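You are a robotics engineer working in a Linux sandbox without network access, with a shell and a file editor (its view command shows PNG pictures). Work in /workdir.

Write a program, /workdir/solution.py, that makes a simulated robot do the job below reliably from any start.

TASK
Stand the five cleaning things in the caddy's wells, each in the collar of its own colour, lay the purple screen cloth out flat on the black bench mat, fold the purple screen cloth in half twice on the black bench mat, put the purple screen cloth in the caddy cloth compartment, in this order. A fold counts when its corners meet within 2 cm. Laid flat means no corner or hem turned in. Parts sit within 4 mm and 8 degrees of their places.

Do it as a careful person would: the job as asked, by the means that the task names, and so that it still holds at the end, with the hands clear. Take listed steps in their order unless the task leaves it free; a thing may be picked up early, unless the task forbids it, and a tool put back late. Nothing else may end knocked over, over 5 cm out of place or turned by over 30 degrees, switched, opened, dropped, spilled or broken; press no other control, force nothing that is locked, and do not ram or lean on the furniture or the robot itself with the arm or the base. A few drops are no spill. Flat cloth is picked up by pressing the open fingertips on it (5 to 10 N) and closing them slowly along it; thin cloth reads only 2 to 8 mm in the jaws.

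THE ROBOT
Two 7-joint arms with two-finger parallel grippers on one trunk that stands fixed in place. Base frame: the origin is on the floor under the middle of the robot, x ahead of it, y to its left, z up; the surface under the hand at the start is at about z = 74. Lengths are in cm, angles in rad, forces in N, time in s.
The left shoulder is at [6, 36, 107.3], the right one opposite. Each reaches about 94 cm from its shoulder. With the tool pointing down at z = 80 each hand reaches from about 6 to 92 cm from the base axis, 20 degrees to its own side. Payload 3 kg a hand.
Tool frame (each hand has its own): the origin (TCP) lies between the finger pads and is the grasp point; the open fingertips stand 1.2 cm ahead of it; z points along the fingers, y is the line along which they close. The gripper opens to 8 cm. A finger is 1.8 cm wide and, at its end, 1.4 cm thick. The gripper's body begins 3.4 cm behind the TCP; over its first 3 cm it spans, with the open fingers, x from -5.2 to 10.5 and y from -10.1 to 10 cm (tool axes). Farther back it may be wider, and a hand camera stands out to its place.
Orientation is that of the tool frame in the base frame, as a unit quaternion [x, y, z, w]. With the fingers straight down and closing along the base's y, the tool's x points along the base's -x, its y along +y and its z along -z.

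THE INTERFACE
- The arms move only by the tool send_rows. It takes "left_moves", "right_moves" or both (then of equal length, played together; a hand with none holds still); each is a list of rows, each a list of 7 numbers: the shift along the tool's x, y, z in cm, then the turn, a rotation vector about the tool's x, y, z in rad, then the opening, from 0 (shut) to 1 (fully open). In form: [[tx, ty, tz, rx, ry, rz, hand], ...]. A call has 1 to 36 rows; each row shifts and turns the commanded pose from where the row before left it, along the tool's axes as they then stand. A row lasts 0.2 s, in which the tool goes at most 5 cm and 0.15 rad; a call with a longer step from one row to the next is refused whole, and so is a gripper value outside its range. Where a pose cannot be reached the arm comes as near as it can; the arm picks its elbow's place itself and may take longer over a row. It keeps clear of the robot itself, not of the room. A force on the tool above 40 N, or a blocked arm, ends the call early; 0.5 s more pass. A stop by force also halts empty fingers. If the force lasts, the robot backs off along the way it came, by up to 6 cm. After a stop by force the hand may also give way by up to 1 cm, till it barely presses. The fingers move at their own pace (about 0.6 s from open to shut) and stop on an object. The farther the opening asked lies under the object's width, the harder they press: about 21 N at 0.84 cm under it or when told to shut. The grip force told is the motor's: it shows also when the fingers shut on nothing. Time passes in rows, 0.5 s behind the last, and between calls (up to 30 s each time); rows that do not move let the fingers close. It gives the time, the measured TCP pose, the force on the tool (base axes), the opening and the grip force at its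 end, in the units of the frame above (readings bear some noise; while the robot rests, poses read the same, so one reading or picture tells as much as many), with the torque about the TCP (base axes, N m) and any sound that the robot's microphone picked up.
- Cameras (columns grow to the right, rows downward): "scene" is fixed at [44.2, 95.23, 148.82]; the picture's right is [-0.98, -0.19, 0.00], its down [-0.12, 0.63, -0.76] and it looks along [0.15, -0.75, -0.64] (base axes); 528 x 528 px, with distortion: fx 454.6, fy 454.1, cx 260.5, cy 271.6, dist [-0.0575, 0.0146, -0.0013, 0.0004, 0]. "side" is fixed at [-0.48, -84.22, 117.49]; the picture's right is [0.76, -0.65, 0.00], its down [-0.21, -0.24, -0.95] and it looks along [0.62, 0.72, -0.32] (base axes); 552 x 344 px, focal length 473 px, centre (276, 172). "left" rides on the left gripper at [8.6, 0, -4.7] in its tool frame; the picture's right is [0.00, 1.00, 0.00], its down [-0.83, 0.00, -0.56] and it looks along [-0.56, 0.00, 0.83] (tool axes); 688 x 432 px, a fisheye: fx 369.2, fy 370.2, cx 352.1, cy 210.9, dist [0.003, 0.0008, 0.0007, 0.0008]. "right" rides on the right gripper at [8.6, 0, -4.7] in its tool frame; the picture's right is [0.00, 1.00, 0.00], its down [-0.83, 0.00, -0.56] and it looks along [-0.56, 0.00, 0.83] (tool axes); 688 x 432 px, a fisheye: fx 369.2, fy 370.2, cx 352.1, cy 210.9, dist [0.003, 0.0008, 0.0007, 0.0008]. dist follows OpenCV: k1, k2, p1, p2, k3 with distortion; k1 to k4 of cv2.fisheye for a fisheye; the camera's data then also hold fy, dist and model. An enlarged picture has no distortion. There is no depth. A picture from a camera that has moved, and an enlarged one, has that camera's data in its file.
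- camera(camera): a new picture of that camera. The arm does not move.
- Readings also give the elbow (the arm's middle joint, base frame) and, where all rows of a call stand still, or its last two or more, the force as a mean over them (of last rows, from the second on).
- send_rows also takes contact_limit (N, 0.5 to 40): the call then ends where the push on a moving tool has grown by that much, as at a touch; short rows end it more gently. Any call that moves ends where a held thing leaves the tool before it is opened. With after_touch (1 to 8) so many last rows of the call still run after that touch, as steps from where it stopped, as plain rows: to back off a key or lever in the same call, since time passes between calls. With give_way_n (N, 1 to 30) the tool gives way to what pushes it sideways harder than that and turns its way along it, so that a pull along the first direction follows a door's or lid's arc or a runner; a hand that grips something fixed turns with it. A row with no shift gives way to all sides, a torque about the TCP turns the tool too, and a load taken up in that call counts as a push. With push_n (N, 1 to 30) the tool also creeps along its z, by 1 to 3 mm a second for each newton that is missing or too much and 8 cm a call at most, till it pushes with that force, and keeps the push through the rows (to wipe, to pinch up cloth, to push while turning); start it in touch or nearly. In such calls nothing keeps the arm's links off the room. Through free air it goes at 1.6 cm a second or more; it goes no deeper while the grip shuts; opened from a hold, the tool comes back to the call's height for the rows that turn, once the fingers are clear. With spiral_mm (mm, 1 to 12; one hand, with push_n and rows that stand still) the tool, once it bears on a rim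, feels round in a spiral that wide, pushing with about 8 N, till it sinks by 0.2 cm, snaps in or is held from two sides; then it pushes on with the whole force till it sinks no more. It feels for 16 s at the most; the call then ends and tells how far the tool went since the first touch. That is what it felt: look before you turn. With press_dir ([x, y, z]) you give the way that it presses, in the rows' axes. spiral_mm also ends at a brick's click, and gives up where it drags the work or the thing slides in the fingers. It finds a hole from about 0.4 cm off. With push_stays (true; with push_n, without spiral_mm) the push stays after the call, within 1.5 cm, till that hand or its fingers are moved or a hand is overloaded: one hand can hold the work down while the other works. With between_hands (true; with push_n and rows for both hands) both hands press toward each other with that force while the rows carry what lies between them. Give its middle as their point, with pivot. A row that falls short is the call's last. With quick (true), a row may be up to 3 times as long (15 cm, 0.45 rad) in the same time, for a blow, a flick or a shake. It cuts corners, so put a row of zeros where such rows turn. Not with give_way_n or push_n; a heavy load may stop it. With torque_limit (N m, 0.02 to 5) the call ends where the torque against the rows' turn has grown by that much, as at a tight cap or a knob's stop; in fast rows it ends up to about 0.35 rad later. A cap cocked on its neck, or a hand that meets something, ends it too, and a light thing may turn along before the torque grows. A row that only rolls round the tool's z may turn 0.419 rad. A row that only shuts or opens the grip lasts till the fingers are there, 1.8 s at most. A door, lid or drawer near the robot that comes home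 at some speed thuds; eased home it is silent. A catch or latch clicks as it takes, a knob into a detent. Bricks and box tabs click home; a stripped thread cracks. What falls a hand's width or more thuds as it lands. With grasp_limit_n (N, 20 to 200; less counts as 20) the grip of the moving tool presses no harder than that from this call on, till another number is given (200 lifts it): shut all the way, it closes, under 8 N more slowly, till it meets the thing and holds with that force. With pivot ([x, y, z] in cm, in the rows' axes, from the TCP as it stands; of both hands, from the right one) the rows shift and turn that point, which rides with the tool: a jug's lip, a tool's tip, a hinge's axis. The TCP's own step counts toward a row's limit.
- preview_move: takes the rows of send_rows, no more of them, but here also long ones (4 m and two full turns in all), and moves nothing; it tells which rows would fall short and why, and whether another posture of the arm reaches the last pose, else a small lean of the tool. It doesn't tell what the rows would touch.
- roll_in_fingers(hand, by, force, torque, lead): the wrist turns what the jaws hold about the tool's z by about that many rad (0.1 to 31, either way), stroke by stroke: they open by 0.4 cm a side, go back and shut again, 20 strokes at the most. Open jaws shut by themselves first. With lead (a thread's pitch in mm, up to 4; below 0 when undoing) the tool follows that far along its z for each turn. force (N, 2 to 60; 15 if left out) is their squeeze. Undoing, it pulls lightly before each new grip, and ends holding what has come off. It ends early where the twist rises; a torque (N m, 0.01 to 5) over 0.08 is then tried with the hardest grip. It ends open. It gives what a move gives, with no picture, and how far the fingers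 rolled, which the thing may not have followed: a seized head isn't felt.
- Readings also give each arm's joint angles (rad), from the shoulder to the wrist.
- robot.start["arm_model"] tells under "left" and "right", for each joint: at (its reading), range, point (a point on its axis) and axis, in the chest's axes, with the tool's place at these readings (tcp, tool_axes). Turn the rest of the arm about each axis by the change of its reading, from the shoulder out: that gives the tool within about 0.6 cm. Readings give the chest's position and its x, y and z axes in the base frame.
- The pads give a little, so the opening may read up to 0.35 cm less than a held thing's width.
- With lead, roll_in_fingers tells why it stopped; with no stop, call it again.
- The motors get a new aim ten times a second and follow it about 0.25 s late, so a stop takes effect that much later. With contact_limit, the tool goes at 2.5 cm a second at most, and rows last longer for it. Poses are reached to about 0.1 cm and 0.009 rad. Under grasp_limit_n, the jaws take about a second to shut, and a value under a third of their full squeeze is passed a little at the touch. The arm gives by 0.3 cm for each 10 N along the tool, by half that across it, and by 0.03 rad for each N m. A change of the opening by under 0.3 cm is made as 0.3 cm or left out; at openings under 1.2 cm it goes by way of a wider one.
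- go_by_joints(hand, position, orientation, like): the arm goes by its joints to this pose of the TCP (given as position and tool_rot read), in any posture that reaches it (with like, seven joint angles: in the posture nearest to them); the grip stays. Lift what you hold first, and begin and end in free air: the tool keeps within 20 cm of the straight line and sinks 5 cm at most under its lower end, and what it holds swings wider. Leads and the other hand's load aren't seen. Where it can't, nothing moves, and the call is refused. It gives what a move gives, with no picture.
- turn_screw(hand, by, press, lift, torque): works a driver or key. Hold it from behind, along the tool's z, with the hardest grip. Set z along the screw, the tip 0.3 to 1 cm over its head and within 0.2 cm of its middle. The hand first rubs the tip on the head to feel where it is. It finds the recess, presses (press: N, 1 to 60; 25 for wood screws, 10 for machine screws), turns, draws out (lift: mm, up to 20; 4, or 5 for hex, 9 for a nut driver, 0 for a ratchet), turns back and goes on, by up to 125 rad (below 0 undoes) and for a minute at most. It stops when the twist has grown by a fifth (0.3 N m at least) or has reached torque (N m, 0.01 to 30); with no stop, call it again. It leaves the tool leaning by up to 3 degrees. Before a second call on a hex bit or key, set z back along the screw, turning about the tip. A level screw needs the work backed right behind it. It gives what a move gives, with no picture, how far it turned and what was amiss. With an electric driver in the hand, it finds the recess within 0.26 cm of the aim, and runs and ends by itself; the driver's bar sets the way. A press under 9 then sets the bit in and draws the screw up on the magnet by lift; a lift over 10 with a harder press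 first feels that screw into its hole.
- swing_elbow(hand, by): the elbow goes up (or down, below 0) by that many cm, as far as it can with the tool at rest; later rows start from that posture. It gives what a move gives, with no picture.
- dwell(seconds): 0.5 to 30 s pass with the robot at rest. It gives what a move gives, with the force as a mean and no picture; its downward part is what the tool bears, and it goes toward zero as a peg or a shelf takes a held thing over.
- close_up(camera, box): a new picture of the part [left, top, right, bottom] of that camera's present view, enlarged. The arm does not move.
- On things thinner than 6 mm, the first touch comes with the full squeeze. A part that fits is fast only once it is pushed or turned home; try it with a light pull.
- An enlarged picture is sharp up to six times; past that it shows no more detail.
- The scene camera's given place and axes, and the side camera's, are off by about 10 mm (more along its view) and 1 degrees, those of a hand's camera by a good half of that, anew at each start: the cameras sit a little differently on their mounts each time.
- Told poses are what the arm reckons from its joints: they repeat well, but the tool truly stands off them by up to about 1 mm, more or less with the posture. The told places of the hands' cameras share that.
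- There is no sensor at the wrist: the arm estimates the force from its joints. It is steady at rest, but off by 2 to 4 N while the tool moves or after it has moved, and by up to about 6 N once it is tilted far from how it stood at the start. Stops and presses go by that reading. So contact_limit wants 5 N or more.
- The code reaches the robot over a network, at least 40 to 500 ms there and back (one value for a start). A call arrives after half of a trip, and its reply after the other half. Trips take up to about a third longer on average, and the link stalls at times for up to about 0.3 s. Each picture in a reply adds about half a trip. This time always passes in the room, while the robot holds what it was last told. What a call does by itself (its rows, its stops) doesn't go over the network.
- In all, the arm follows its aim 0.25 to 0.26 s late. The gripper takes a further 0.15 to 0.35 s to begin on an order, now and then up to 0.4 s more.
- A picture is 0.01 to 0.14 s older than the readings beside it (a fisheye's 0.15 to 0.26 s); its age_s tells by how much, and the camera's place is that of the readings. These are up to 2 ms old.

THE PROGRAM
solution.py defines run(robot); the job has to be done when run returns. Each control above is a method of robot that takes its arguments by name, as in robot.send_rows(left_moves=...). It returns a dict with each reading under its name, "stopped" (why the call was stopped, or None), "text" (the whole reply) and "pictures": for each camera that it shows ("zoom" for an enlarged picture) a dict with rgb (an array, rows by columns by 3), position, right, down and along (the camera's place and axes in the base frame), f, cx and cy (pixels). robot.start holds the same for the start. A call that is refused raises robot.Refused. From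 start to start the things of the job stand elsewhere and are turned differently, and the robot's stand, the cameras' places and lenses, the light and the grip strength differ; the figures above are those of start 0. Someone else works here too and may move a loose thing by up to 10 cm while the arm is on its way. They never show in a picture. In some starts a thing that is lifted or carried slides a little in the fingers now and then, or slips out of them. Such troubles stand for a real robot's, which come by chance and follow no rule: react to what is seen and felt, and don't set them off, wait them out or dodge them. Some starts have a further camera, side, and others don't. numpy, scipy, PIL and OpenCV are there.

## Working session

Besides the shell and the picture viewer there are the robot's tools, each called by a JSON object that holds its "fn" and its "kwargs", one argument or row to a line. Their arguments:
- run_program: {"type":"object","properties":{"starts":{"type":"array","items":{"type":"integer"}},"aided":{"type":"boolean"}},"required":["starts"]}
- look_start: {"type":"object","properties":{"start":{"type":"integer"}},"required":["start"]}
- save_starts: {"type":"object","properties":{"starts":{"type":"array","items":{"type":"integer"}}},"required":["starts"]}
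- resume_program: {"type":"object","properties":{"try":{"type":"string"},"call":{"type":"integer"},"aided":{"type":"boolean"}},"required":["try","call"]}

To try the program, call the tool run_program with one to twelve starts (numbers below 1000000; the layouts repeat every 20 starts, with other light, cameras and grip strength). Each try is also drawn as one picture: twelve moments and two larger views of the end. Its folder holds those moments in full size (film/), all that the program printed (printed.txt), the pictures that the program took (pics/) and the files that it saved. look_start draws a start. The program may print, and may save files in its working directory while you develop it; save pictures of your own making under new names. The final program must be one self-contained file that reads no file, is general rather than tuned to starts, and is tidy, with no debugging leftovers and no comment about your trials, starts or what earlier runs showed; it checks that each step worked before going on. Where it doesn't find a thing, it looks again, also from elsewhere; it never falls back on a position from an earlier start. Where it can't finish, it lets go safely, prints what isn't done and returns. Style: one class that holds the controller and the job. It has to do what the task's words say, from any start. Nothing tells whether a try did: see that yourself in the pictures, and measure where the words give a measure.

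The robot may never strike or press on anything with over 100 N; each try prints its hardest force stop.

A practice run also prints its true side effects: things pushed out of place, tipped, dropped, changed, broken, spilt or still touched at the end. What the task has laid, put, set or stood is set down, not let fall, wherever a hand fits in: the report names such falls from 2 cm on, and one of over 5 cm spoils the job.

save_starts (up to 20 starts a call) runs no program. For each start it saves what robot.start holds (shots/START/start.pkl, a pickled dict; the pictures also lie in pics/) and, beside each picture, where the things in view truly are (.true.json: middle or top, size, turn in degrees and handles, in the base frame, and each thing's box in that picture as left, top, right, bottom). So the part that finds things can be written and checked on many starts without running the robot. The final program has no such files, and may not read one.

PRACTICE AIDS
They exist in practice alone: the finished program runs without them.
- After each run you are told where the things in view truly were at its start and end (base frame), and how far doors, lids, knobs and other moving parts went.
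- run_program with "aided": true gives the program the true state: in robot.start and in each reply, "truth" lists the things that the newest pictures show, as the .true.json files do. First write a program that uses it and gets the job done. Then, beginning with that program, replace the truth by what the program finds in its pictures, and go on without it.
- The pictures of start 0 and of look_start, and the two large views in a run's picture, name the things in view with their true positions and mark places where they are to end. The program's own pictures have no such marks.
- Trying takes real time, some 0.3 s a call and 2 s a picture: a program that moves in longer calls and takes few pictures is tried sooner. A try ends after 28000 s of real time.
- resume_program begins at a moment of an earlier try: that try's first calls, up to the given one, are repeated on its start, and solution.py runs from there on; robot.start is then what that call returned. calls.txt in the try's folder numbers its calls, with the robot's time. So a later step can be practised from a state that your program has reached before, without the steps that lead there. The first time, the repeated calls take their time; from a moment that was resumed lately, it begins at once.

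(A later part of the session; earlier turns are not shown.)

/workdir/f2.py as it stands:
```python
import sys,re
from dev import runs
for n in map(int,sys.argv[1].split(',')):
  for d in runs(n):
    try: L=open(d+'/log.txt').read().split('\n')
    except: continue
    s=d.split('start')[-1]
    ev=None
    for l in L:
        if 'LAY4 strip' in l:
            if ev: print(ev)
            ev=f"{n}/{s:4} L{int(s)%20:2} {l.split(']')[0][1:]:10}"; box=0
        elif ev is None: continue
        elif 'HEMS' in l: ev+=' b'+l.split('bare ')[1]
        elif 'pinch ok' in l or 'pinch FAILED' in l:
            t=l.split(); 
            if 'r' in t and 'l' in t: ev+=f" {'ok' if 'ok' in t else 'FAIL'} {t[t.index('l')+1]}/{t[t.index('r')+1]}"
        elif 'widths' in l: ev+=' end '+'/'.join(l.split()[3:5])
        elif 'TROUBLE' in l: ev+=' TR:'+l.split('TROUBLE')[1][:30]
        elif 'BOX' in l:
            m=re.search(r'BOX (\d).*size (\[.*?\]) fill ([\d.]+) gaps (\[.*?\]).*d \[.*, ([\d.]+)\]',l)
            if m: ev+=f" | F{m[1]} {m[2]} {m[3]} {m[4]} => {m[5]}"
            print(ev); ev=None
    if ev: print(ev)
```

{"fn": "run_program", "kwargs": {
  "starts": [160,164,167,169,174,178,172,173,175,176,177,179],
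  "aided": true
}}

```text
start 160: the program ran to its end; ended at 1508 s after 607 calls; force stops 0; side effects: sc cloth is still touched; picture: runs/058_start160/film.png
truly, at the start (base frame, cm): blue screen spray middle [46.2, -47.1, 79.5], turned -112.0 degrees; red screen brush middle [45.6, 38.8, 78.5], turned -114.0 degrees; green polish jar middle [47.3, 32.2, 76.9], turned 23.0 degrees; yellow swab tube middle [47.9, -37.4, 78.0], turned 66.0 degrees; orange dust blower middle [80.0, -42.7, 79.2], turned -68.0 degrees; purple screen cloth middle [64.8, -40.8, 76.1], its own corners [[56.8, -34.7, 76.5], [64.1, -39.6, 74.1], [70.8, -41.8, 74.1], [63.9, -32.5, 74.1]], 19% lying open; black bench mat top [66.5, -4.0, 74.0], turned -90.0 degrees; caddy cloth compartment top [62.6, 38.5, 74.5], turned 90.0 degrees; screen care caddy middle [65.2, 38.5, 75.5], turned -90.0 degrees
truly, at the end (base frame, cm): blue screen spray middle [75.1, 45.9, 80.0], turned -113.0 degrees; red screen brush middle [75.1, 42.0, 79.0], turned -115.0 degrees; green polish jar middle [75.1, 38.3, 77.4], turned -52.0 degrees; yellow swab tube middle [75.2, 34.2, 78.5], turned 133.0 degrees; orange dust blower middle [75.2, 30.7, 79.7], turned -67.0 degrees; purple screen cloth middle [69.7, -3.7, 74.9], its own corners [[56.6, 2.1, 74.0], [73.0, 13.8, 75.1], [59.6, -4.6, 74.1], [72.7, -22.0, 75.2]], 49% lying open; black bench mat top [66.5, -4.0, 74.0], turned -90.0 degrees; caddy cloth compartment top [62.6, 38.5, 74.5], turned 90.0 degrees; backlight pan middle [63.5, -4.0, 45.3], turned -90.0 degrees; green feed bar middle [46.9, 9.0, 45.7], turned 0.0 degrees; short light strip middle [63.9, -23.4, 45.6], turned -180.0 degrees; green job board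 middle [70.7, -4.0, 44.0], turned -90.0 degrees; black end rail middle [63.7, -28.2, 44.6], turned -90.0 degrees; short light strip middle [63.9, 20.0, 45.6], turned -180.0 degrees; black end rail middle [63.7, -32.8, 44.6], turned -90.0 degrees; screen care caddy middle [65.2, 38.5, 75.5], turned -90.0 degrees

start 164: the program ran to its end; ended at 713 s after 334 calls; force stops 0; side effects: none; picture: runs/058_start164/film.png
truly, at the start (base frame, cm): blue screen spray middle [47.2, -37.8, 79.5], turned 33.0 degrees; red screen brush middle [49.3, 45.6, 78.5], turned -85.0 degrees; green polish jar middle [47.4, 37.2, 76.9], turned -100.0 degrees; yellow swab tube middle [44.9, -48.3, 78.0], turned 116.0 degrees; orange dust blower middle [91.5, -34.7, 79.2], turned 56.0 degrees; purple screen cloth middle [66.6, -43.5, 76.2], its own corners [[62.6, -32.7, 76.5], [68.1, -41.2, 74.1], [72.1, -45.5, 74.2], [63.6, -36.0, 78.2]], 18% lying open; black bench mat top [66.4, 1.0, 74.0], turned -90.0 degrees; caddy cloth compartment top [62.6, 43.5, 74.5], turned 90.0 degrees; screen care caddy middle [65.2, 43.5, 75.5], turned -90.0 degrees; caddy leaflet middle [89.6, 53.2, 87.3], turned -90.0 degrees
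truly, at the end (base frame, cm): blue screen spray middle [75.1, 50.9, 80.0], turned 31.0 degrees; red screen brush middle [75.1, 47.2, 79.0], turned -85.0 degrees; green polish jar middle [75.1, 43.2, 77.4], turned -145.0 degrees; yellow swab tube middle [75.1, 39.2, 78.5], turned 86.0 degrees; orange dust blower middle [75.2, 35.6, 79.7], turned 56.0 degrees; purple screen cloth middle [62.3, 43.9, 74.8], its own corners [[69.1, 36.7, 74.6], [69.3, 36.3, 74.7], [70.2, 36.3, 74.6], [69.4, 36.8, 74.9]], 26% lying open; black bench mat top [66.4, 1.0, 74.0], turned -90.0 degrees; caddy cloth compartment top [62.6, 43.5, 74.5], turned 90.0 degrees; screen care caddy middle [65.2, 43.5, 75.5], turned -90.0 degrees; grey replacement remote middle [53.7, 65.5, 74.9], turned 2.0 degrees

start 167: the program ran to its end; ended at 1404 s after 521 calls; force stops 0; side effects: none; picture: runs/058_start167/film.png
truly, at the start (base frame, cm): blue screen spray middle [49.1, -35.5, 79.5], turned 11.0 degrees; red screen brush middle [47.2, 45.0, 78.5], turned -73.0 degrees; green polish jar middle [46.0, 50.3, 76.9], turned 178.0 degrees; yellow swab tube middle [73.2, -47.1, 78.0], turned -119.0 degrees; orange dust blower middle [85.0, -34.6, 79.2], turned -141.0 degrees; purple screen cloth middle [60.2, -44.8, 76.0], its own corners [[55.2, -35.0, 76.9], [61.2, -42.8, 74.1], [67.1, -46.8, 74.1], [60.3, -38.4, 76.3]], 19% lying open; black bench mat top [66.4, 1.0, 74.0], turned -90.0 degrees; caddy cloth compartment top [62.6, 43.5, 74.5], turned 90.0 degrees; screen care caddy middle [65.2, 43.5, 75.5], turned -90.0 degrees
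truly, at the end (base frame, cm): blue screen spray middle [75.1, 50.9, 80.0], turned 11.0 degrees; red screen brush middle [75.2, 47.1, 79.0], turned -73.0 degrees; green polish jar middle [75.2, 43.2, 77.4], turned -119.0 degrees; yellow swab tube middle [75.1, 39.2, 78.5], turned -117.0 degrees; orange dust blower middle [75.1, 35.6, 79.7], turned -138.0 degrees; purple screen cloth middle [62.4, 43.4, 74.8], its own corners [[69.8, 35.6, 74.8], [69.7, 35.7, 74.9], [70.0, 35.9, 75.2], [69.3, 35.8, 74.6]], 25% lying open; black bench mat top [66.4, 1.0, 74.0], turned -90.0 degrees; caddy cloth compartment top [62.6, 43.5, 74.5], turned 90.0 degrees; screen care caddy middle [65.2, 43.5, 75.5], turned -90.0 degrees; grey replacement remote middle [53.7, 65.5, 74.9], turned 2.0 degrees
truly, parts that move: brown carton right bottom flap turns from 90 (shut) to 0 (open) degrees: -0 at the start, -0 to -0 on the way, -0 at the end

start 169: the program ran to its end; ended at 1505 s after 610 calls; force stops 3, the hardest at 40 N; side effects: sc cloth is still touched; picture: runs/058_start169/film.png
truly, at the start (base frame, cm): blue screen spray middle [36.8, -44.6, 79.5], turned 125.0 degrees; red screen brush middle [36.2, 27.3, 78.5], turned -118.0 degrees; green polish jar middle [36.4, 42.0, 76.9], turned 132.0 degrees; yellow swab tube middle [37.6, -54.9, 78.0], turned 137.0 degrees; orange dust blower middle [70.1, -44.0, 79.2], turned 25.0 degrees; purple screen cloth middle [54.7, -46.3, 76.6], its own corners [[47.7, -37.8, 75.5], [53.1, -46.2, 74.1], [62.5, -48.8, 74.2], [48.9, -40.1, 77.5]], 16% lying open; black bench mat top [56.5, -9.0, 74.0], turned -90.0 degrees; caddy cloth compartment top [52.6, 33.5, 74.5], turned 90.0 degrees
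truly, at the end (base frame, cm): blue screen spray middle [65.0, 41.0, 80.0], turned 45.0 degrees; red screen brush middle [65.0, 37.2, 79.0], turned 167.0 degrees; green polish jar middle [65.0, 33.3, 77.4], turned -153.0 degrees; yellow swab tube middle [65.1, 29.2, 78.5], turned 91.0 degrees; orange dust blower middle [65.2, 25.8, 79.7], turned 26.0 degrees; purple screen cloth middle [60.9, -4.3, 75.5], its own corners [[51.9, -9.1, 75.1], [62.4, 9.8, 74.9], [46.7, 0.7, 74.3], [61.6, -22.8, 75.6]], 46% lying open; black bench mat top [56.5, -9.0, 74.0], turned -90.0 degrees; caddy cloth compartment top [52.5, 33.5, 74.5], turned 90.0 degrees; screen care caddy middle [55.1, 33.5, 75.5], turned -90.0 degrees; caddy leaflet middle [79.7, 38.1, 87.3], turned -91.0 degrees; green job board middle [60.7, -9.0, 44.0], turned -90.0 degrees; white support pin middle [36.9, -21.7, 45.4], turned 90.0 degrees; white support pin middle [36.9, -26.3, 45.4], turned 90.0 degrees; white support pin middle [36.9, -17.1, 45.4], turned 90.0 degrees; green feed bar middle [36.9, 4.0, 45.7], turned 0.0 degrees; white support pin middle [36.9, -30.9, 45.4], turned 90.0 degrees
truly, parts that move: brown carton right bottom flap turns from 90 (shut) to 0 (open) degrees: -0 at the start, -0 to -0 on the way, -0 at the end; brown carton right wall turns from 90 (shut) to 0 (open) degrees: 2 at the start, 2 to 2 on the way, 2 at the end

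start 174: the program ran to its end; ended at 1504 s after 644 calls; force stops 0; side effects: none; picture: runs/058_start174/film.png
truly, at the start (base frame, cm): blue screen spray middle [44.0, -36.5, 79.5], turned 14.0 degrees; red screen brush middle [44.8, 45.5, 78.5], turned -96.0 degrees; green polish jar middle [47.2, 34.6, 76.9], turned 151.0 degrees; yellow swab tube middle [51.2, -46.9, 78.0], turned -176.0 degrees; orange dust blower middle [93.2, -43.1, 79.2], turned 143.0 degrees; purple screen cloth middle [63.8, -41.0, 76.2], its own corners [[57.5, -31.9, 76.2], [63.8, -38.7, 74.1], [71.2, -40.7, 74.2], [61.8, -36.6, 76.4]], 18% lying open; black bench mat top [66.4, 1.0, 74.0], turned -90.0 degrees; caddy cloth compartment top [62.6, 43.5, 74.5], turned 90.0 degrees; screen care caddy middle [65.2, 43.5, 75.5], turned -90.0 degrees
truly, at the end (base frame, cm): blue screen spray middle [75.2, 51.0, 80.0], turned 14.0 degrees; red screen brush middle [75.2, 47.1, 79.0], turned -96.0 degrees; green polish jar middle [75.1, 43.3, 77.4], turned 91.0 degrees; yellow swab tube middle [75.2, 39.3, 78.5], turned 154.0 degrees; orange dust blower middle [75.2, 35.7, 79.7], turned 142.0 degrees; purple screen cloth middle [55.5, -2.1, 74.5], its own corners [[47.8, -9.2, 74.1], [48.0, -9.5, 74.6], [48.2, -9.8, 74.7], [48.9, -9.3, 74.7]], 25% lying open; black bench mat top [66.4, 1.0, 74.0], turned -90.0 degrees; caddy cloth compartment top [62.6, 43.5, 74.5], turned 90.0 degrees

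start 178: the program ran to its end; ended at 826 s after 347 calls; force stops 0; side effects: none; picture: runs/058_start178/film.png
truly, at the start (base frame, cm): blue screen spray middle [47.9, -47.0, 79.5], turned 46.0 degrees; red screen brush middle [48.8, 37.8, 78.5], turned -72.0 degrees; green polish jar middle [46.8, 52.2, 76.9], turned 130.0 degrees; yellow swab tube middle [46.8, -39.4, 78.0], turned 26.0 degrees; orange dust blower middle [83.5, -38.0, 79.2], turned 66.0 degrees; purple screen cloth middle [64.1, -41.5, 76.1], its own corners [[61.7, -30.0, 76.5], [65.4, -39.0, 74.0], [72.5, -45.5, 74.1], [61.6, -35.9, 77.3]], 20% lying open; black bench mat top [66.4, 1.0, 74.0], turned -90.0 degrees; caddy cloth compartment top [62.6, 43.5, 74.5], turned 90.0 degrees; screen care caddy middle [65.2, 43.5, 75.5], turned -90.0 degrees
truly, at the end (base frame, cm): blue screen spray middle [75.1, 50.9, 80.0], turned 46.0 degrees; red screen brush middle [75.1, 47.2, 79.0], turned -72.0 degrees; green polish jar middle [75.1, 43.3, 77.4], turned 129.0 degrees; yellow swab tube middle [75.1, 39.2, 78.5], turned 85.0 degrees; orange dust blower middle [75.1, 35.7, 79.7], turned 66.0 degrees; purple screen cloth middle [62.5, 43.3, 74.8], its own corners [[69.4, 35.0, 74.6], [69.2, 35.1, 74.6], [69.7, 36.2, 74.6], [69.2, 36.3, 75.0]], 26% lying open; black bench mat top [66.4, 1.0, 74.0], turned -90.0 degrees; caddy cloth compartment top [62.6, 43.5, 74.5], turned 90.0 degrees; screen care caddy middle [65.2, 43.5, 75.5], turned -90.0 degrees; grey replacement remote middle [53.7, 65.5, 74.9], turned 2.0 degrees
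truly, parts that move: brown carton right bottom flap turns from 90 (shut) to 0 (open) degrees: -0 at the start, -0 to -0 on the way, -0 at the end; brown carton right wall turns from 90 (shut) to 0 (open) degrees: 2 at the start, 2 to 2 on the way, 2 at the end; brown carton back bottom flap turns from 90 (shut) to 0 (open) degrees: 0 at the start, 0 to 0 on the way, 0 at the end

start 172: the program ran to its end; ended at 1501 s after 649 calls; force stops 0; side effects: sc cloth is still touched; picture: runs/058_start172/film.png
truly, at the start (base frame, cm): blue screen spray middle [50.5, -32.3, 79.5], turned -37.0 degrees; red screen brush middle [52.2, 50.2, 78.5], turned -118.0 degrees; green polish jar middle [52.8, 41.5, 76.9], turned -129.0 degrees; yellow swab tube middle [53.7, -40.5, 78.0], turned -47.0 degrees; orange dust blower middle [83.8, -28.2, 79.2], turned -92.0 degrees; purple screen cloth middle [65.6, -31.5, 76.0], its own corners [[56.4, -25.1, 76.9], [63.9, -29.8, 74.1], [72.9, -33.0, 74.9], [62.2, -26.1, 76.9]], 24% lying open; black bench mat top [71.4, 6.0, 74.0], turned -90.0 degrees; caddy cloth compartment top [67.6, 48.5, 74.5], turned 90.0 degrees
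truly, at the end (base frame, cm): blue screen spray middle [80.1, 55.8, 80.0], turned -42.0 degrees; red screen brush middle [80.2, 52.1, 79.0], turned -118.0 degrees; green polish jar middle [80.3, 48.3, 77.4], turned 171.0 degrees; yellow swab tube middle [80.2, 44.3, 78.5], turned -119.0 degrees; orange dust blower middle [80.3, 40.7, 79.7], turned -96.0 degrees; purple screen cloth middle [68.3, -0.2, 74.2], its own corners [[83.0, 16.4, 74.7], [82.1, -12.0, 75.5], [53.4, -17.2, 74.1], [52.2, 13.4, 75.3]], 97% lying open; black bench mat top [71.4, 6.0, 74.0], turned -90.0 degrees; caddy cloth compartment top [67.6, 48.5, 74.5], turned 90.0 degrees; short light strip middle [68.9, -13.4, 45.6], turned 180.0 degrees; green job board middle [75.7, 6.0, 44.0], turned -90.0 degrees; black end rail middle [68.7, -18.2, 44.6], turned -90.0 degrees; short light strip middle [68.9, 25.4, 45.6], turned 0.0 degrees; backlight pan middle [68.5, 6.0, 45.3], turned -90.0 degrees; black end rail middle [68.7, -22.8, 44.6], turned -90.0 degrees; screen care caddy middle [70.2, 48.5, 75.5], turned -90.0 degrees; short light strip middle [68.9, 30.0, 45.6], turned 180.0 degrees

start 173: the program ran to its end; ended at 1302 s after 521 calls; force stops 0; side effects: none; picture: runs/058_start173/film.png
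truly, at the start (base frame, cm): blue screen spray middle [52.1, -57.9, 79.5], turned 126.0 degrees; red screen brush middle [46.4, 24.9, 78.5], turned -70.0 degrees; green polish jar middle [45.4, 40.0, 76.9], turned -111.0 degrees; yellow swab tube middle [47.2, -51.8, 78.0], turned -130.0 degrees; orange dust blower middle [88.9, -42.6, 79.2], turned 137.0 degrees; purple screen cloth middle [68.0, -51.6, 75.6], its own corners [[60.5, -41.6, 76.2], [65.9, -48.8, 74.1], [73.8, -53.1, 74.1], [68.6, -43.6, 74.1]], 26% lying open; black bench mat top [66.5, -9.0, 74.0], turned -90.0 degrees; caddy cloth compartment top [62.6, 33.5, 74.5], turned 90.0 degrees; screen care caddy middle [65.2, 33.5, 75.5], turned -90.0 degrees; caddy leaflet middle [89.7, 44.0, 87.3], turned -90.0 degrees
truly, at the end (base frame, cm): blue screen spray middle [75.0, 41.0, 80.0], turned 119.0 degrees; red screen brush middle [75.1, 37.1, 79.0], turned -70.0 degrees; green polish jar middle [75.1, 33.3, 77.4], turned -114.0 degrees; yellow swab tube middle [75.2, 29.3, 78.5], turned -99.0 degrees; orange dust blower middle [75.2, 25.7, 79.7], turned 137.0 degrees; purple screen cloth middle [62.7, 33.1, 74.8], its own corners [[70.2, 25.3, 75.4], [69.6, 25.2, 74.6], [69.5, 25.4, 74.6], [70.3, 26.7, 74.9]], 27% lying open; black bench mat top [66.5, -9.0, 74.0], turned -90.0 degrees; caddy cloth compartment top [62.5, 33.5, 74.5], turned 90.0 degrees; grey replacement remote middle [53.7, 55.5, 74.9], turned 2.0 degrees; screen care caddy middle [65.1, 33.5, 75.5], turned -90.0 degrees; red tape gun middle [61.0, 66.1, 76.9], turned 0.0 degrees
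truly, parts that move: brown carton right bottom flap turns from 90 (shut) to 0 (open) degrees: -0 at the start, -0 to -0 on the way, -0 at the end

start 175: the program ran to its end; ended at 682 s after 312 calls; force stops 0; side effects: none; picture: runs/058_start175/film.png
truly, at the start (base frame, cm): blue screen spray middle [75.5, -36.2, 79.5], turned 130.0 degrees; red screen brush middle [45.7, 45.2, 78.5], turned -100.0 degrees; green polish jar middle [47.5, 37.1, 76.9], turned -163.0 degrees; yellow swab tube middle [48.0, -35.8, 78.0], turned -91.0 degrees; orange dust blower middle [89.3, -34.6, 79.2], turned -150.0 degrees; purple screen cloth middle [61.3, -40.0, 75.9], its own corners [[54.5, -30.9, 75.9], [61.8, -39.1, 74.1], [66.6, -44.5, 74.1], [64.1, -29.7, 74.1]], 24% lying open; black bench mat top [66.4, 1.0, 74.0], turned -90.0 degrees; caddy cloth compartment top [62.6, 43.5, 74.5], turned 90.0 degrees
truly, at the end (base frame, cm): blue screen spray middle [75.1, 51.0, 80.0], turned 130.0 degrees; red screen brush middle [75.2, 47.1, 79.0], turned -100.0 degrees; green polish jar middle [75.2, 43.3, 77.4], turned 137.0 degrees; yellow swab tube middle [75.2, 39.3, 78.5], turned -91.0 degrees; orange dust blower middle [75.2, 35.7, 79.7], turned -150.0 degrees; purple screen cloth middle [62.9, 43.3, 74.9], its own corners [[70.8, 36.7, 75.1], [68.5, 35.8, 74.7], [70.9, 35.9, 75.0], [70.3, 36.1, 75.0]], 26% lying open; black bench mat top [66.4, 1.0, 74.0], turned -90.0 degrees; caddy cloth compartment top [62.6, 43.5, 74.5], turned 90.0 degrees; screen care caddy middle [65.2, 43.5, 75.5], turned -90.0 degrees; grey replacement remote middle [53.7, 65.5, 74.9], turned 2.0 degrees

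start 176: the program ran to its end; ended at 1502 s after 617 calls; force stops 0; side effects: none; picture: runs/058_start176/film.png
truly, at the start (base frame, cm): blue screen spray middle [49.0, -44.3, 79.5], turned 11.0 degrees; red screen brush middle [47.2, 42.0, 78.5], turned -93.0 degrees; green polish jar middle [47.5, 56.6, 76.9], turned 54.0 degrees; yellow swab tube middle [50.1, -31.9, 78.0], turned 110.0 degrees; orange dust blower middle [83.3, -42.2, 79.2], turned 60.0 degrees; purple screen cloth middle [61.5, -43.7, 75.9], its own corners [[55.4, -34.0, 76.0], [62.0, -41.3, 74.1], [70.2, -45.8, 74.1], [59.0, -36.4, 78.3]], 22% lying open; black bench mat top [66.4, 1.0, 74.0], turned -90.0 degrees; caddy cloth compartment top [62.6, 43.5, 74.5], turned 90.0 degrees; screen care caddy middle [65.2, 43.5, 75.5], turned -90.0 degrees; caddy leaflet middle [89.7, 54.0, 87.3], turned -90.0 degrees; grey replacement remote middle [53.7, 65.5, 74.9], turned 2.0 degrees
truly, at the end (base frame, cm): blue screen spray middle [75.1, 50.9, 80.0], turned 10.0 degrees; red screen brush middle [75.0, 47.1, 79.0], turned -93.0 degrees; green polish jar middle [75.0, 43.2, 77.4], turned 54.0 degrees; yellow swab tube middle [75.2, 39.2, 78.5], turned 114.0 degrees; orange dust blower middle [75.1, 35.7, 79.7], turned 60.0 degrees; purple screen cloth middle [71.5, -1.2, 74.9], its own corners [[72.7, -23.4, 74.1], [65.9, 0.9, 75.4], [68.7, 16.7, 74.5], [66.1, 2.2, 74.1]], 26% lying open; black bench mat top [66.4, 1.0, 74.0], turned -90.0 degrees; caddy cloth compartment top [62.5, 43.5, 74.5], turned 90.0 degrees; short light strip middle [63.9, -18.4, 45.6], turned 180.0 degrees; black end rail middle [63.7, -23.2, 44.6], turned -90.0 degrees; black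 end rail middle [63.7, -27.8, 44.6], turned -90.0 degrees; backlight pan middle [63.5, 1.0, 45.3], turned -90.0 degrees; green job board middle [70.7, 1.0, 44.0], turned -90.0 degrees
truly, parts that move: brown carton right bottom flap turns from 90 (shut) to 0 (open) degrees: -0 at the start, -0 to -0 on the way, -0 at the end; brown carton right wall turns from 90 (shut) to 0 (open) degrees: 2 at the start, 2 to 2 on the way, 2 at the end; brown carton back bottom flap turns from 90 (shut) to 0 (open) degrees: 0 at the start, 0 to 0 on the way, 0 at the end; brown carton back wall turns from 90 (shut) to 0 (open) degrees: 178 at the start, 178 to 178 on the way, 178 at the end

start 177: the program ran to its end; ended at 782 s after 305 calls; force stops 0; side effects: none; picture: runs/058_start177/film.png
truly, at the start (base frame, cm): blue screen spray middle [41.1, -38.7, 79.5], turned 53.0 degrees; red screen brush middle [41.9, 37.4, 78.5], turned -89.0 degrees; green polish jar middle [39.4, 31.1, 76.9], turned -62.0 degrees; yellow swab tube middle [41.0, -47.3, 78.0], turned -172.0 degrees; orange dust blower middle [81.6, -39.7, 79.2], turned -12.0 degrees; purple screen cloth middle [56.3, -45.0, 75.9], its own corners [[49.5, -35.9, 75.9], [56.8, -44.2, 74.1], [61.6, -49.6, 74.1], [59.1, -34.7, 74.1]], 24% lying open; black bench mat top [61.4, -4.0, 74.0], turned -90.0 degrees; caddy cloth compartment top [57.6, 38.5, 74.5], turned 90.0 degrees; screen care caddy middle [60.2, 38.5, 75.5], turned -90.0 degrees; caddy leaflet middle [84.5, 48.4, 87.3], turned -90.0 degrees
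truly, at the end (base frame, cm): blue screen spray middle [70.1, 45.9, 80.0], turned 54.0 degrees; red screen brush middle [70.1, 42.1, 79.0], turned -88.0 degrees; green polish jar middle [70.1, 38.3, 77.4], turned -121.0 degrees; yellow swab tube middle [70.2, 34.2, 78.5], turned 128.0 degrees; orange dust blower middle [70.1, 30.6, 79.7], turned -11.0 degrees; purple screen cloth middle [57.6, 38.7, 74.8], its own corners [[64.8, 31.2, 75.2], [64.0, 31.4, 74.6], [64.8, 31.0, 74.9], [64.9, 31.2, 75.1]], 26% lying open; black bench mat top [61.4, -4.0, 74.0], turned -90.0 degrees; caddy cloth compartment top [57.6, 38.5, 74.5], turned 90.0 degrees; screen care caddy middle [60.2, 38.5, 75.5], turned -90.0 degrees; grey replacement remote middle [48.7, 60.5, 74.9], turned 2.0 degrees; red tape gun middle [56.1, 71.0, 76.9], turned 0.0 degrees

start 179: the program ran to its end; ended at 1501 s after 588 calls; force stops 0; side effects: sc cloth is still touched; picture: runs/058_start179/film.png
truly, at the start (base frame, cm): blue screen spray middle [50.8, -35.7, 79.5], turned 96.0 degrees; red screen brush middle [52.4, 51.0, 78.5], turned -96.0 degrees; green polish jar middle [52.4, 39.7, 76.9], turned 94.0 degrees; yellow swab tube middle [55.8, -31.6, 78.0], turned -172.0 degrees; orange dust blower middle [79.1, -29.4, 79.2], turned 10.0 degrees; purple screen cloth middle [70.5, -37.7, 75.8], its own corners [[68.2, -26.2, 77.4], [70.5, -35.1, 74.1], [76.0, -45.3, 74.1], [75.6, -30.0, 74.5]], 24% lying open; black bench mat top [71.4, 6.0, 74.0], turned -90.0 degrees; caddy cloth compartment top [67.6, 48.5, 74.5], turned 90.0 degrees
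truly, at the end (base frame, cm): blue screen spray middle [80.2, 55.9, 80.0], turned 97.0 degrees; red screen brush middle [80.2, 52.1, 79.0], turned -96.0 degrees; green polish jar middle [80.1, 48.3, 77.4], turned 49.0 degrees; yellow swab tube middle [80.1, 44.2, 78.5], turned -82.0 degrees; orange dust blower middle [80.1, 40.7, 79.7], turned 10.0 degrees; purple screen cloth middle [60.2, 7.7, 109.6], its own corners [[63.1, 5.6, 114.0], [58.0, 13.5, 95.5], [58.6, 10.5, 93.5], [64.5, 6.1, 114.0]], 12% lying open; black bench mat top [71.4, 6.0, 74.0], turned -90.0 degrees; caddy cloth compartment top [67.6, 48.5, 74.5], turned 90.0 degrees; screen care caddy middle [70.2, 48.5, 75.5], turned -90.0 degrees; grey replacement remote middle [58.7, 70.5, 74.9], turned 2.0 degrees
```

```bash
cd /workdir; python3 seq.py 58 2>/dev/null | cut -c1-1500; python3 f2.py 58
```

```text
start160 | 159:B0(0.19) 12/1.8 toss 30/0.3 !not_lie_free | 187:B0(0.41) 37/1.0 pf pf hold_across s39.7 24/0.3 hold_along s25.1 | 256:B0(0.67) draw_back lay | 266:B0(0.82) take_hem s28.4 | 292:B0(0.78) draw_back lay | 303:B1(1.0) fold_once | 320:B2(0.52)d0.4 fold_again | 348:B3(0.26)d2.3 | 355:B3(0.26)d2.3 stow | 368:B0(0.28) 1/0.2 toss 32/9.3 !not_lie_free | 403:B0(0.29) 38/0.1 hold_across s32.1 !by_opposite_corners | 433:B0(0.3) 39/0.1 hold_across s37.1 25/0.1 hold_along s27.9 | 484:B0(0.79) draw_back lay | 494:B0(0.88) 39/0.1 hold_across s34.3 24/0.4 hold_along s27.1 | 545:B0(0.76) draw_back lay | 557:B0(0.89) 13/0.1 toss 39/0.7 hold_across s39.4 29/0.2 END1508
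start164 | 164:B0(0.18) 13/0.3 toss pf 31/0.3 !not_lie_free | 203:B0(0.39) 40/0.4 hold_across s35.9 23/1.0 hold_along s25.8 | 255:B0(0.82) draw_back lay | 266:B1(0.97) fold_once | 282:B2(0.5)d1.1 fold_again | 312:B3(0.26)d1.4 | 318:B3(0.26)d1.4 stow | 331:B3(0.26)d1.2 stock_caddy DONE714 END714
start167 | 171:B0(0.19) 6/0.3 toss 39/0.1 hold_across s39.0 29/0.3 hold_along s28.4 | 232:B0(0.76) draw_back lay | 243:B1(1.0) fold_once | 259:B2(0.5)d0.2 fold_again | 286:B3(0.25)d1.7 | 293:B3(0.25)d1.7 stow | 305:B0(0.27) 6/0.2 toss 22/1.0 !not_lie_free | 341:B0(0.29) 34/0.4 hold_across s28.3 !by_opposite_corners | 373:B0(0.25) 7/0.2 toss pf 37/0.3 hold_across s32.3 29/0.4 hold_along s28.5 | 444:B0(0.74) draw_back lay | 455:B1(0.99) fold_once | 471:B2(0.51)d0.5 fold_again | 498:B3(0.27)d1.2 | 506:B3(0.27)d1.2 stow | 518:B3(0.25)d0.9 stock_caddy DONE1403 END1403
start169 | 170:B0(0.16) 2/0.5 toss 30/0.2 !not_lie_free | 201:B0(0.34) 25/1.4 !not_lie_free | 222:B0(0.32) 21/0.9 !not_lie_free | 245:B0(0.27) 6/4.7 toss 29/1.1 !not_lie_free | 276:B0(0.33) 12/0.2 toss 38/3.2 hold_across s35.5 27/0.5 hold_along s28.3 | 336:B0(0.7) draw_back lay | 348:B1(0.99) smooth | 353:B1(0.99) fold_once | 370:B2(0.5)d1.1 LOST fold_again | 400:B0(0.34) draw_back | 412:B0(0.33) 28/0.2 !not_lie_free | 432:B0(0.4) 13/0.3 toss 38/1.3 hold_across s35.8 22/0.3 hold_along s24.5 !not_hang_open | 498:B0(0.27) 26/0.1 !not_lie_free | 516:B0(0.31) STOP40 STOP40 STOP40 36/0.2 hold_across s37.7 21/0.5 hold_along s24.2 !not_hang_open | 572:B0(0.23) 12/1.0 toss 38/1.5 hold_across s35.3 END1505
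start172 | 162:B0(0.24) 7/0.3 toss 39/0.7 hold_across s39.7 29/0.0 hold_along s28.5 | 224:B0(0.76) draw_back lay | 235:B1(0.99) fold_once | 252:B2(0.51)d0.5 fold_again | 279:B0(0.26) 27/1.0 !not_lie_free | 297:B0(0.36) 2/0.1 toss 38/0.2 hold_across s37.7 28/0.3 hold_along s28.4 | 359:B0(0.76) draw_back lay | 370:B1(0.99) fold_once | 386:B2(0.51)d0.3 fold_again | 413:B3(0.26)d1.2 | 419:B3(0.26)d1.2 stow | 432:B0(0.27) 4/0.9 toss 24/5.8 !not_lie_free | 467:B0(0.25) pf 26/8.0 !not_lie_free | 495:B0(0.3) 5/0.7 toss 35/1.5 hold_across s33.0 27/0.4 hold_along s28.3 | 559:B0(0.58) draw_back lay | 572:B0(0.8) !reach_the_cloth | 595:B0(0.8) 37/1.3 hold_across s37.7 28/0.9 hold_along s28.4 | 643:B0(0.73) END1501
start173 | 159:B0(0.26) 10/0.4 toss 36/0.2 hold_across s38.8 27/0.4 hold_along s28.5 | 222:B0(0.73) draw_back lay | 233:B1(0.99) fold_once | 249:B2(0.5)d0.4 fold_again | 276:B3(0.26)d0.9 | 284:B3(0.26)d0.9 stow | 296:B0(0.26) 13/3.7 toss 31/0.2 !not_lie_free | 332:B0(0.31) 28/0.7 !not_lie_free | 352:B0(0.31) 39/0.5 hold_across s39.9 24/0.3 hold_along s24.4 | 403:B0(0.74) draw_back lay | 415:B0(0.97) take_hem s28.4 | 443:B0(0.76) draw_back lay | 455:B1(0.99) fold_once | 471:B2(0.51)d0.9 fold_again | 499:B3(0.26)d1.8 | 505:B3(0.26)d1.8 stow | 518:B3(0.27)d1.7 stock_caddy DONE1301 END1301
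start174 | 161:B0(0.18) 9/0.1 toss pf pf 35/0.3 hold_across s31.8 !by_opposite_corners | 220:B0(0.43) 40/0.5 hold_across s39.7 29/0.1 hold_along s28.4 | 273:B0(0.78) draw_back lay | 284:B1(0.99) fold_once | 300:B2(0.51)d0.2 fold_again | 328:B0(0.38) 38/0.6 hold_across s38.9 29/0.2 hold_along s23.3 | 376:B0(0.72) draw_back lay | 384:B0(0.86) 37/0.1 hold_across s31.9 !by_opposite_corners | 414:B0(0.34) 8/0.5 toss 35/0.5 hold_across s30.9 !by_opposite_corners | 460:B0(0.26) 14/0.6 toss 42/0.4 hold_across s33.9 30/0.2 hold_along s24.7 | 525:B0(0.77) draw_back lay | 536:B1(0.95) smooth | 541:B1(0.95) LOST fold_once | 558:B0(0.5) take_hem s28.6 | 584:B0(0.79) draw_back lay | 595:B1(1.0) LOST fold_once | 612:B2(0.51)d0.5 fold_again | 638:B3(0.25)d1.3 END1504
start175 | 170:B0(0.24) 11/0.2 toss 39/0.4 hold_across s38.9 29/0.2 hold_along s28.4 | 229:B0(0.76) draw_back lay | 241:B1(0.99) smooth | 246:B1(0.99) fold_once | 262:B2(0.5)d0.5 fold_again | 289:B3(0.26)d2.1 | 296:B3(0.26)d2.1 stow | 309:B3(0.26)d2.5 stock_caddy DONE682 END682
start176 | 157:B0(0.22) 10/0.2 toss 39/0.4 hold_across s38.6 30/0.1 hold_along s28.4 | 218:B0(0.76) draw_back lay | 229:B1(0.99) fold_once | 245:B2(0.52)d1.4 fold_again | 293:B0(0.35) draw_back | 301:B0(0.35) 27/0.2 !not_lie_free | 320:B0(0.34) 34/0.2 hold_across s38.2 26/0.1 hold_along s27.2 | 373:B0(0.79) draw_back lay | 384:B1(0.98) fold_once | 400:B2(0.51)d1.3 fold_again | 449:B0(0.32) 36/0.5 hold_across s33.2 23/0.8 hold_along s24.2 !not_hang_open | 500:B0(0.27) 12/0.7 toss 39/0.7 hold_across s37.9 24/0.3 hold_along s24.3 !not_hang_open | 566:B0(0.28) 26/0.3 !not_lie_free | 585:B0(0.26) 35/1.9 hold_across s36.0 2/2.6 !corner_lay_free END1502
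start177 | 165:B0(0.24) 7/0.3 toss 39/0.2 hold_across s39.7 29/0.2 hold_along s28.4 | 226:B0(0.77) draw_back lay | 239:B1(1.0) fold_once | 255:B2(0.51)d0.5 fold_again | 284:B3(0.26)d1.0 | 290:B3(0.26)d1.0 stow | 302:B3(0.26)d1.0 stock_caddy DONE782 END782
start178 | 161:B0(0.2) 19/1.0 toss 36/0.2 hold_across s36.8 24/0.3 hold_along s24.4 | 221:B0(0.64) draw_back lay | 231:B0(0.84) take_hem s28.4 | 258:B0(0.76) draw_back lay | 269:B1(0.99) smooth | 274:B1(0.99) fold_once | 290:B2(0.5)d0.3 fold_again | 324:B3(0.26)d1.4 | 331:B3(0.26)d1.4 stow | 344:B3(0.26)d1.4 stock_caddy DONE826 END826
start179 | 167:B0(0.24) 6/0.4 toss 39/0.3 hold_across s39.2 29/0.2 hold_along s28.6 | 227:B0(0.76) draw_back lay | 238:B1(0.99) fold_once | 254:B2(0.52)d2.2 | 266:B2(0.51)d2.0 take_hem s28.4 | 293:B0(0.81) draw_back lay | 304:B1(1.0) fold_once | 321:B2(0.51)d0.9 fold_again | 348:B3(0.26)d4.0 pf 39/0.3 hold_across s40.0 24/0.6 pf hold_along s25.7 !not_hang_open | 416:B0(0.29) 8/0.4 toss 39/0.3 hold_across s38.5 29/0.3 hold_along s28.4 | 482:B0(0.76) draw_back lay | 493:B1(1.0) smooth | 503:B1(1.0) fold_once | 519:B2(0.52)d1.5 fold_again | 546:B3(0.25)d1.7 | 551:B3(0.25)d1.7 stow | 563:B0(0.25) 3/8.1 toss END1501
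58/160  L 0 320 t744   b1.04 b3.32 ok 0.2/0.27 end 0.2/0.27 | F3 [16.6, 16.4] 0.92 [0.5, 0.4, 1.5, 1.0] => 2.3
58/164  L 4 282 t591   b1.72 b1.84 ok 0.27/0.3 end 0.21/0.33 | F3 [16.6, 16.8] 0.94 [0.4, 0.4, 0.6, 1.6] => 1.4
58/167  L 7 259 t647   b2.0 b1.48 ok 0.17/0.17 end 0.17/0.17 | F3 [16.0, 16.8] 0.93 [0.3, 0.6, 1.2, 0.9] => 1.7
58/167  L 7 471 t1259  b2.08 b1.88 ok 0.31/0.27 end 0.31/0.24 | F3 [16.6, 16.4] 0.94 [0.2, 0.2, 0.4, 0.2] => 1.2
58/169  L 9 370 t882   b1.32 b1.28 ok 0.17/0.17 end 0.17/0.17 | F0 [22.9, 21.6] 0.68 [2.7, 0.0, 0.4, 0.5] => 17.0
58/172  L12 252 t516   b1.72 b2.08 ok 0.14/0.24 end 0.14/0.25 | F0 [16.7, 17.6] 0.91 [0.9, 0.6, 1.5, 0.4] => 2.2
58/172  L12 386 t865   b1.28 b2.12 ok 0.18/0.23 end 0.18/0.24 | F3 [16.5, 16.3] 0.94 [0.3, 0.3, 1.4, 1.0] => 1.2
58/173  L13 249 t581   b1.4 b2.04 ok 0.19/0.26 end 0.19/0.26 | F3 [16.4, 16.6] 0.93 [0.4, 0.3, 0.8, 0.2] => 0.9
58/173  L13 471 t1170  b1.56 b1.28 ok 0.26/0.26 end 0.26/0.26 | F3 [16.8, 16.5] 0.94 [0.5, 0.3, 0.5, 0.7] => 1.8
58/174  L14 300 t639   b0.64 b0.72 ok 0.18/0.22 end 0.18/0.22 | F0 [21.3, 25.5] 0.68 [1.1, 0.1, 1.3, 0.5] => 23.6
58/174  L14 612 t1419  b1.92 b1.32 ok 0.18/0.22 end 0.18/0.22 | F3 [16.0, 16.4] 0.95 [0.2, 0.4, 1.7, 0.4] => 1.3
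58/175  L15 262 t561   b1.6 b2.24 ok 0.16/0.27 end 0.16/0.27 | F3 [16.6, 16.7] 0.93 [0.2, 0.4, 1.4, 0.3] => 2.1
58/176  L16 245 t533   bnan bnan bnan bnan bnan bnan bnan bnan ok 0.19/0.22 end 0.19/0.22 | F0 [23.2, 21.8] 0.68 [2.7, 0.1, 0.7, 0.3] => 17.0
58/176  L16 400 t936   bnan b0.44 bnan b0.4 b0.32 b0.48 b0.56 b0.76 ok 0.19/0.19 end 0.19/0.19 | F0 [21.3, 19.3] 0.77 [2.4, 1.8, 1.2, 0.2] => 12.3
58/177  L17 255 t638   b1.4 b1.56 ok 0.17/0.3 end 0.17/0.34 | F3 [16.5, 16.3] 0.95 [0.2, 0.5, 1.1, 0.4] => 1.0
58/178  L18 290 t672   b0.56 b0.88 b0.84 b1.2 ok 0.19/0.24 end 0.19/0.26 | F3 [16.3, 16.4] 0.94 [0.0, 0.4, 1.7, 0.5] => 1.4
58/179  L19 254 t588   b2.56 b3.24 | F2 [16.4, 32.2] 0.96 [0.7, 0.4, 0.4, 0.1] => 31.8
58/179  L19 321 t759   bnan b1.84 ok 0.15/0.22 end 0.15/0.2 | F3 [16.3, 17.6] 0.9 [0.6, 1.0, 1.5, 1.2] => 4.0
58/179  L19 519 t1305  b2.12 b3.08 ok 0.17/0.22 end 0.17/0.2 | F3 [16.2, 16.4] 0.93 [0.3, 0.7, 1.6, 0.6] => 1.7
```

```bash
cd /workdir; for s in 160 167 172 173 175 179; do echo "== $s"; grep -A3 "STOW done" runs/058_start$s/log.txt | grep "BOX\|LAY4" | cut -c1-200; done; sed -i "s/if 'FOLD_AGAIN done' in l: want=True/if (sys.argv[2:]+['FOLD_AGAIN'])[0]+' done' in l: want=True/" pk.py; python3 pk.py 58 STOW; cp v/a.png v/b.png; python3 pk.py 58
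```

```text
== 160
[368 t865] BOX 0 at [61.3, 37.7] size [17.8, 19.0] fill 0.86 gaps [1.7, 0.9, 1.1, 1.1] | open 0.28 top 77.2 d [0.6, 1.0, 1.6, 3.5, 4.1, 4.3] z 75.8
[368 t865]   LAY4 box (0.4 0.5 -0.8) (-0.5 0.0 0.4) (1.5 3.8 -0.2) max 4.3
== 167
[305 t779] BOX 0 at [61.7, 43.5] size [19.2, 17.2] fill 0.84 gaps [1.4, 0.4, 1.1, 2.2] | open 0.27 top 77.4 d [0.8, 1.0, 1.8, 4.2, 4.6, 5.4] z 75.4
[518 t1396] BOX 3 at [62.1, 43.7] size [16.5, 16.5] fill 0.96 gaps [0.2, 0.2, 0.3, 0.2] | open 0.25 top 76.0 d [0.2, 0.5, 0.5, 0.5, 0.6, 0.9] z 75.2
[518 t1396]   LAY4 box (-0.5 0.2 -0.2) (-0.1 0.1 0.1) (0.2 0.3 0.4) max 0.9
== 172
[432 t977] BOX 0 at [67.7, 47.3] size [16.9, 18.1] fill 0.9 gaps [1.2, 0.4, 1.1, 0.8] | open 0.27 top 77.1 d [0.4, 0.9, 1.1, 1.3, 1.7, 1.8] z 75.4
[432 t977]   LAY4 box (-0.1 0.7 -0.5) (0.3 0.0 0.3) (1.0 1.4 -0.4) max 1.8
== 173
[296 t703] BOX 0 at [64.8, 32.7] size [19.0, 19.0] fill 0.74 gaps [1.8, 1.2, 2.0, 0.2] | open 0.26 top 77.6 d [0.4, 0.5, 0.8, 6.5, 6.6, 6.9] z 77.6
[296 t703]   LAY4 box (-0.4 0.6 -0.3) (0.0 0.4 0.0) (1.6 6.1 2.7) max 6.9
[518 t1296] BOX 3 at [62.6, 33.3] size [16.6, 16.5] fill 0.96 gaps [0.6, 0.3, 0.8, 0.2] | open 0.27 top 76.0 d [0.2, 1.0, 1.1, 1.5, 1.6, 1.7] z 75.4
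[518 t1296]   LAY4 box (-0.1 0.2 0.0) (0.7 1.5 0.3) (0.6 0.1 0.8) max 1.7
== 175
[309 t677] BOX 3 at [62.8, 43.7] size [16.6, 16.4] fill 0.96 gaps [1.3, 0.3, 0.4, 0.3] | open 0.26 top 77.2 d [0.6, 0.8, 0.8, 1.8, 2.4, 2.5] z 75.1
[309 t677]   LAY4 box (-2.4 -0.1 -0.3) (-0.6 0.2 0.0) (-0.1 0.8 0.1) max 2.5
== 179
[563 t1428] BOX 0 at [67.2, 47.6] size [16.7, 17.7] fill 0.88 gaps [1.8, 0.4, 0.7, 0.6] | open 0.25 top 77.4 d [0.6, 0.7, 1.1, 2.0, 2.4, 2.4] z 76.0
[563 t1428]   LAY4 box (-0.5 0.3 0.0) (0.4 0.0 0.6) (0.7 1.9 1.3) max 2.4
```

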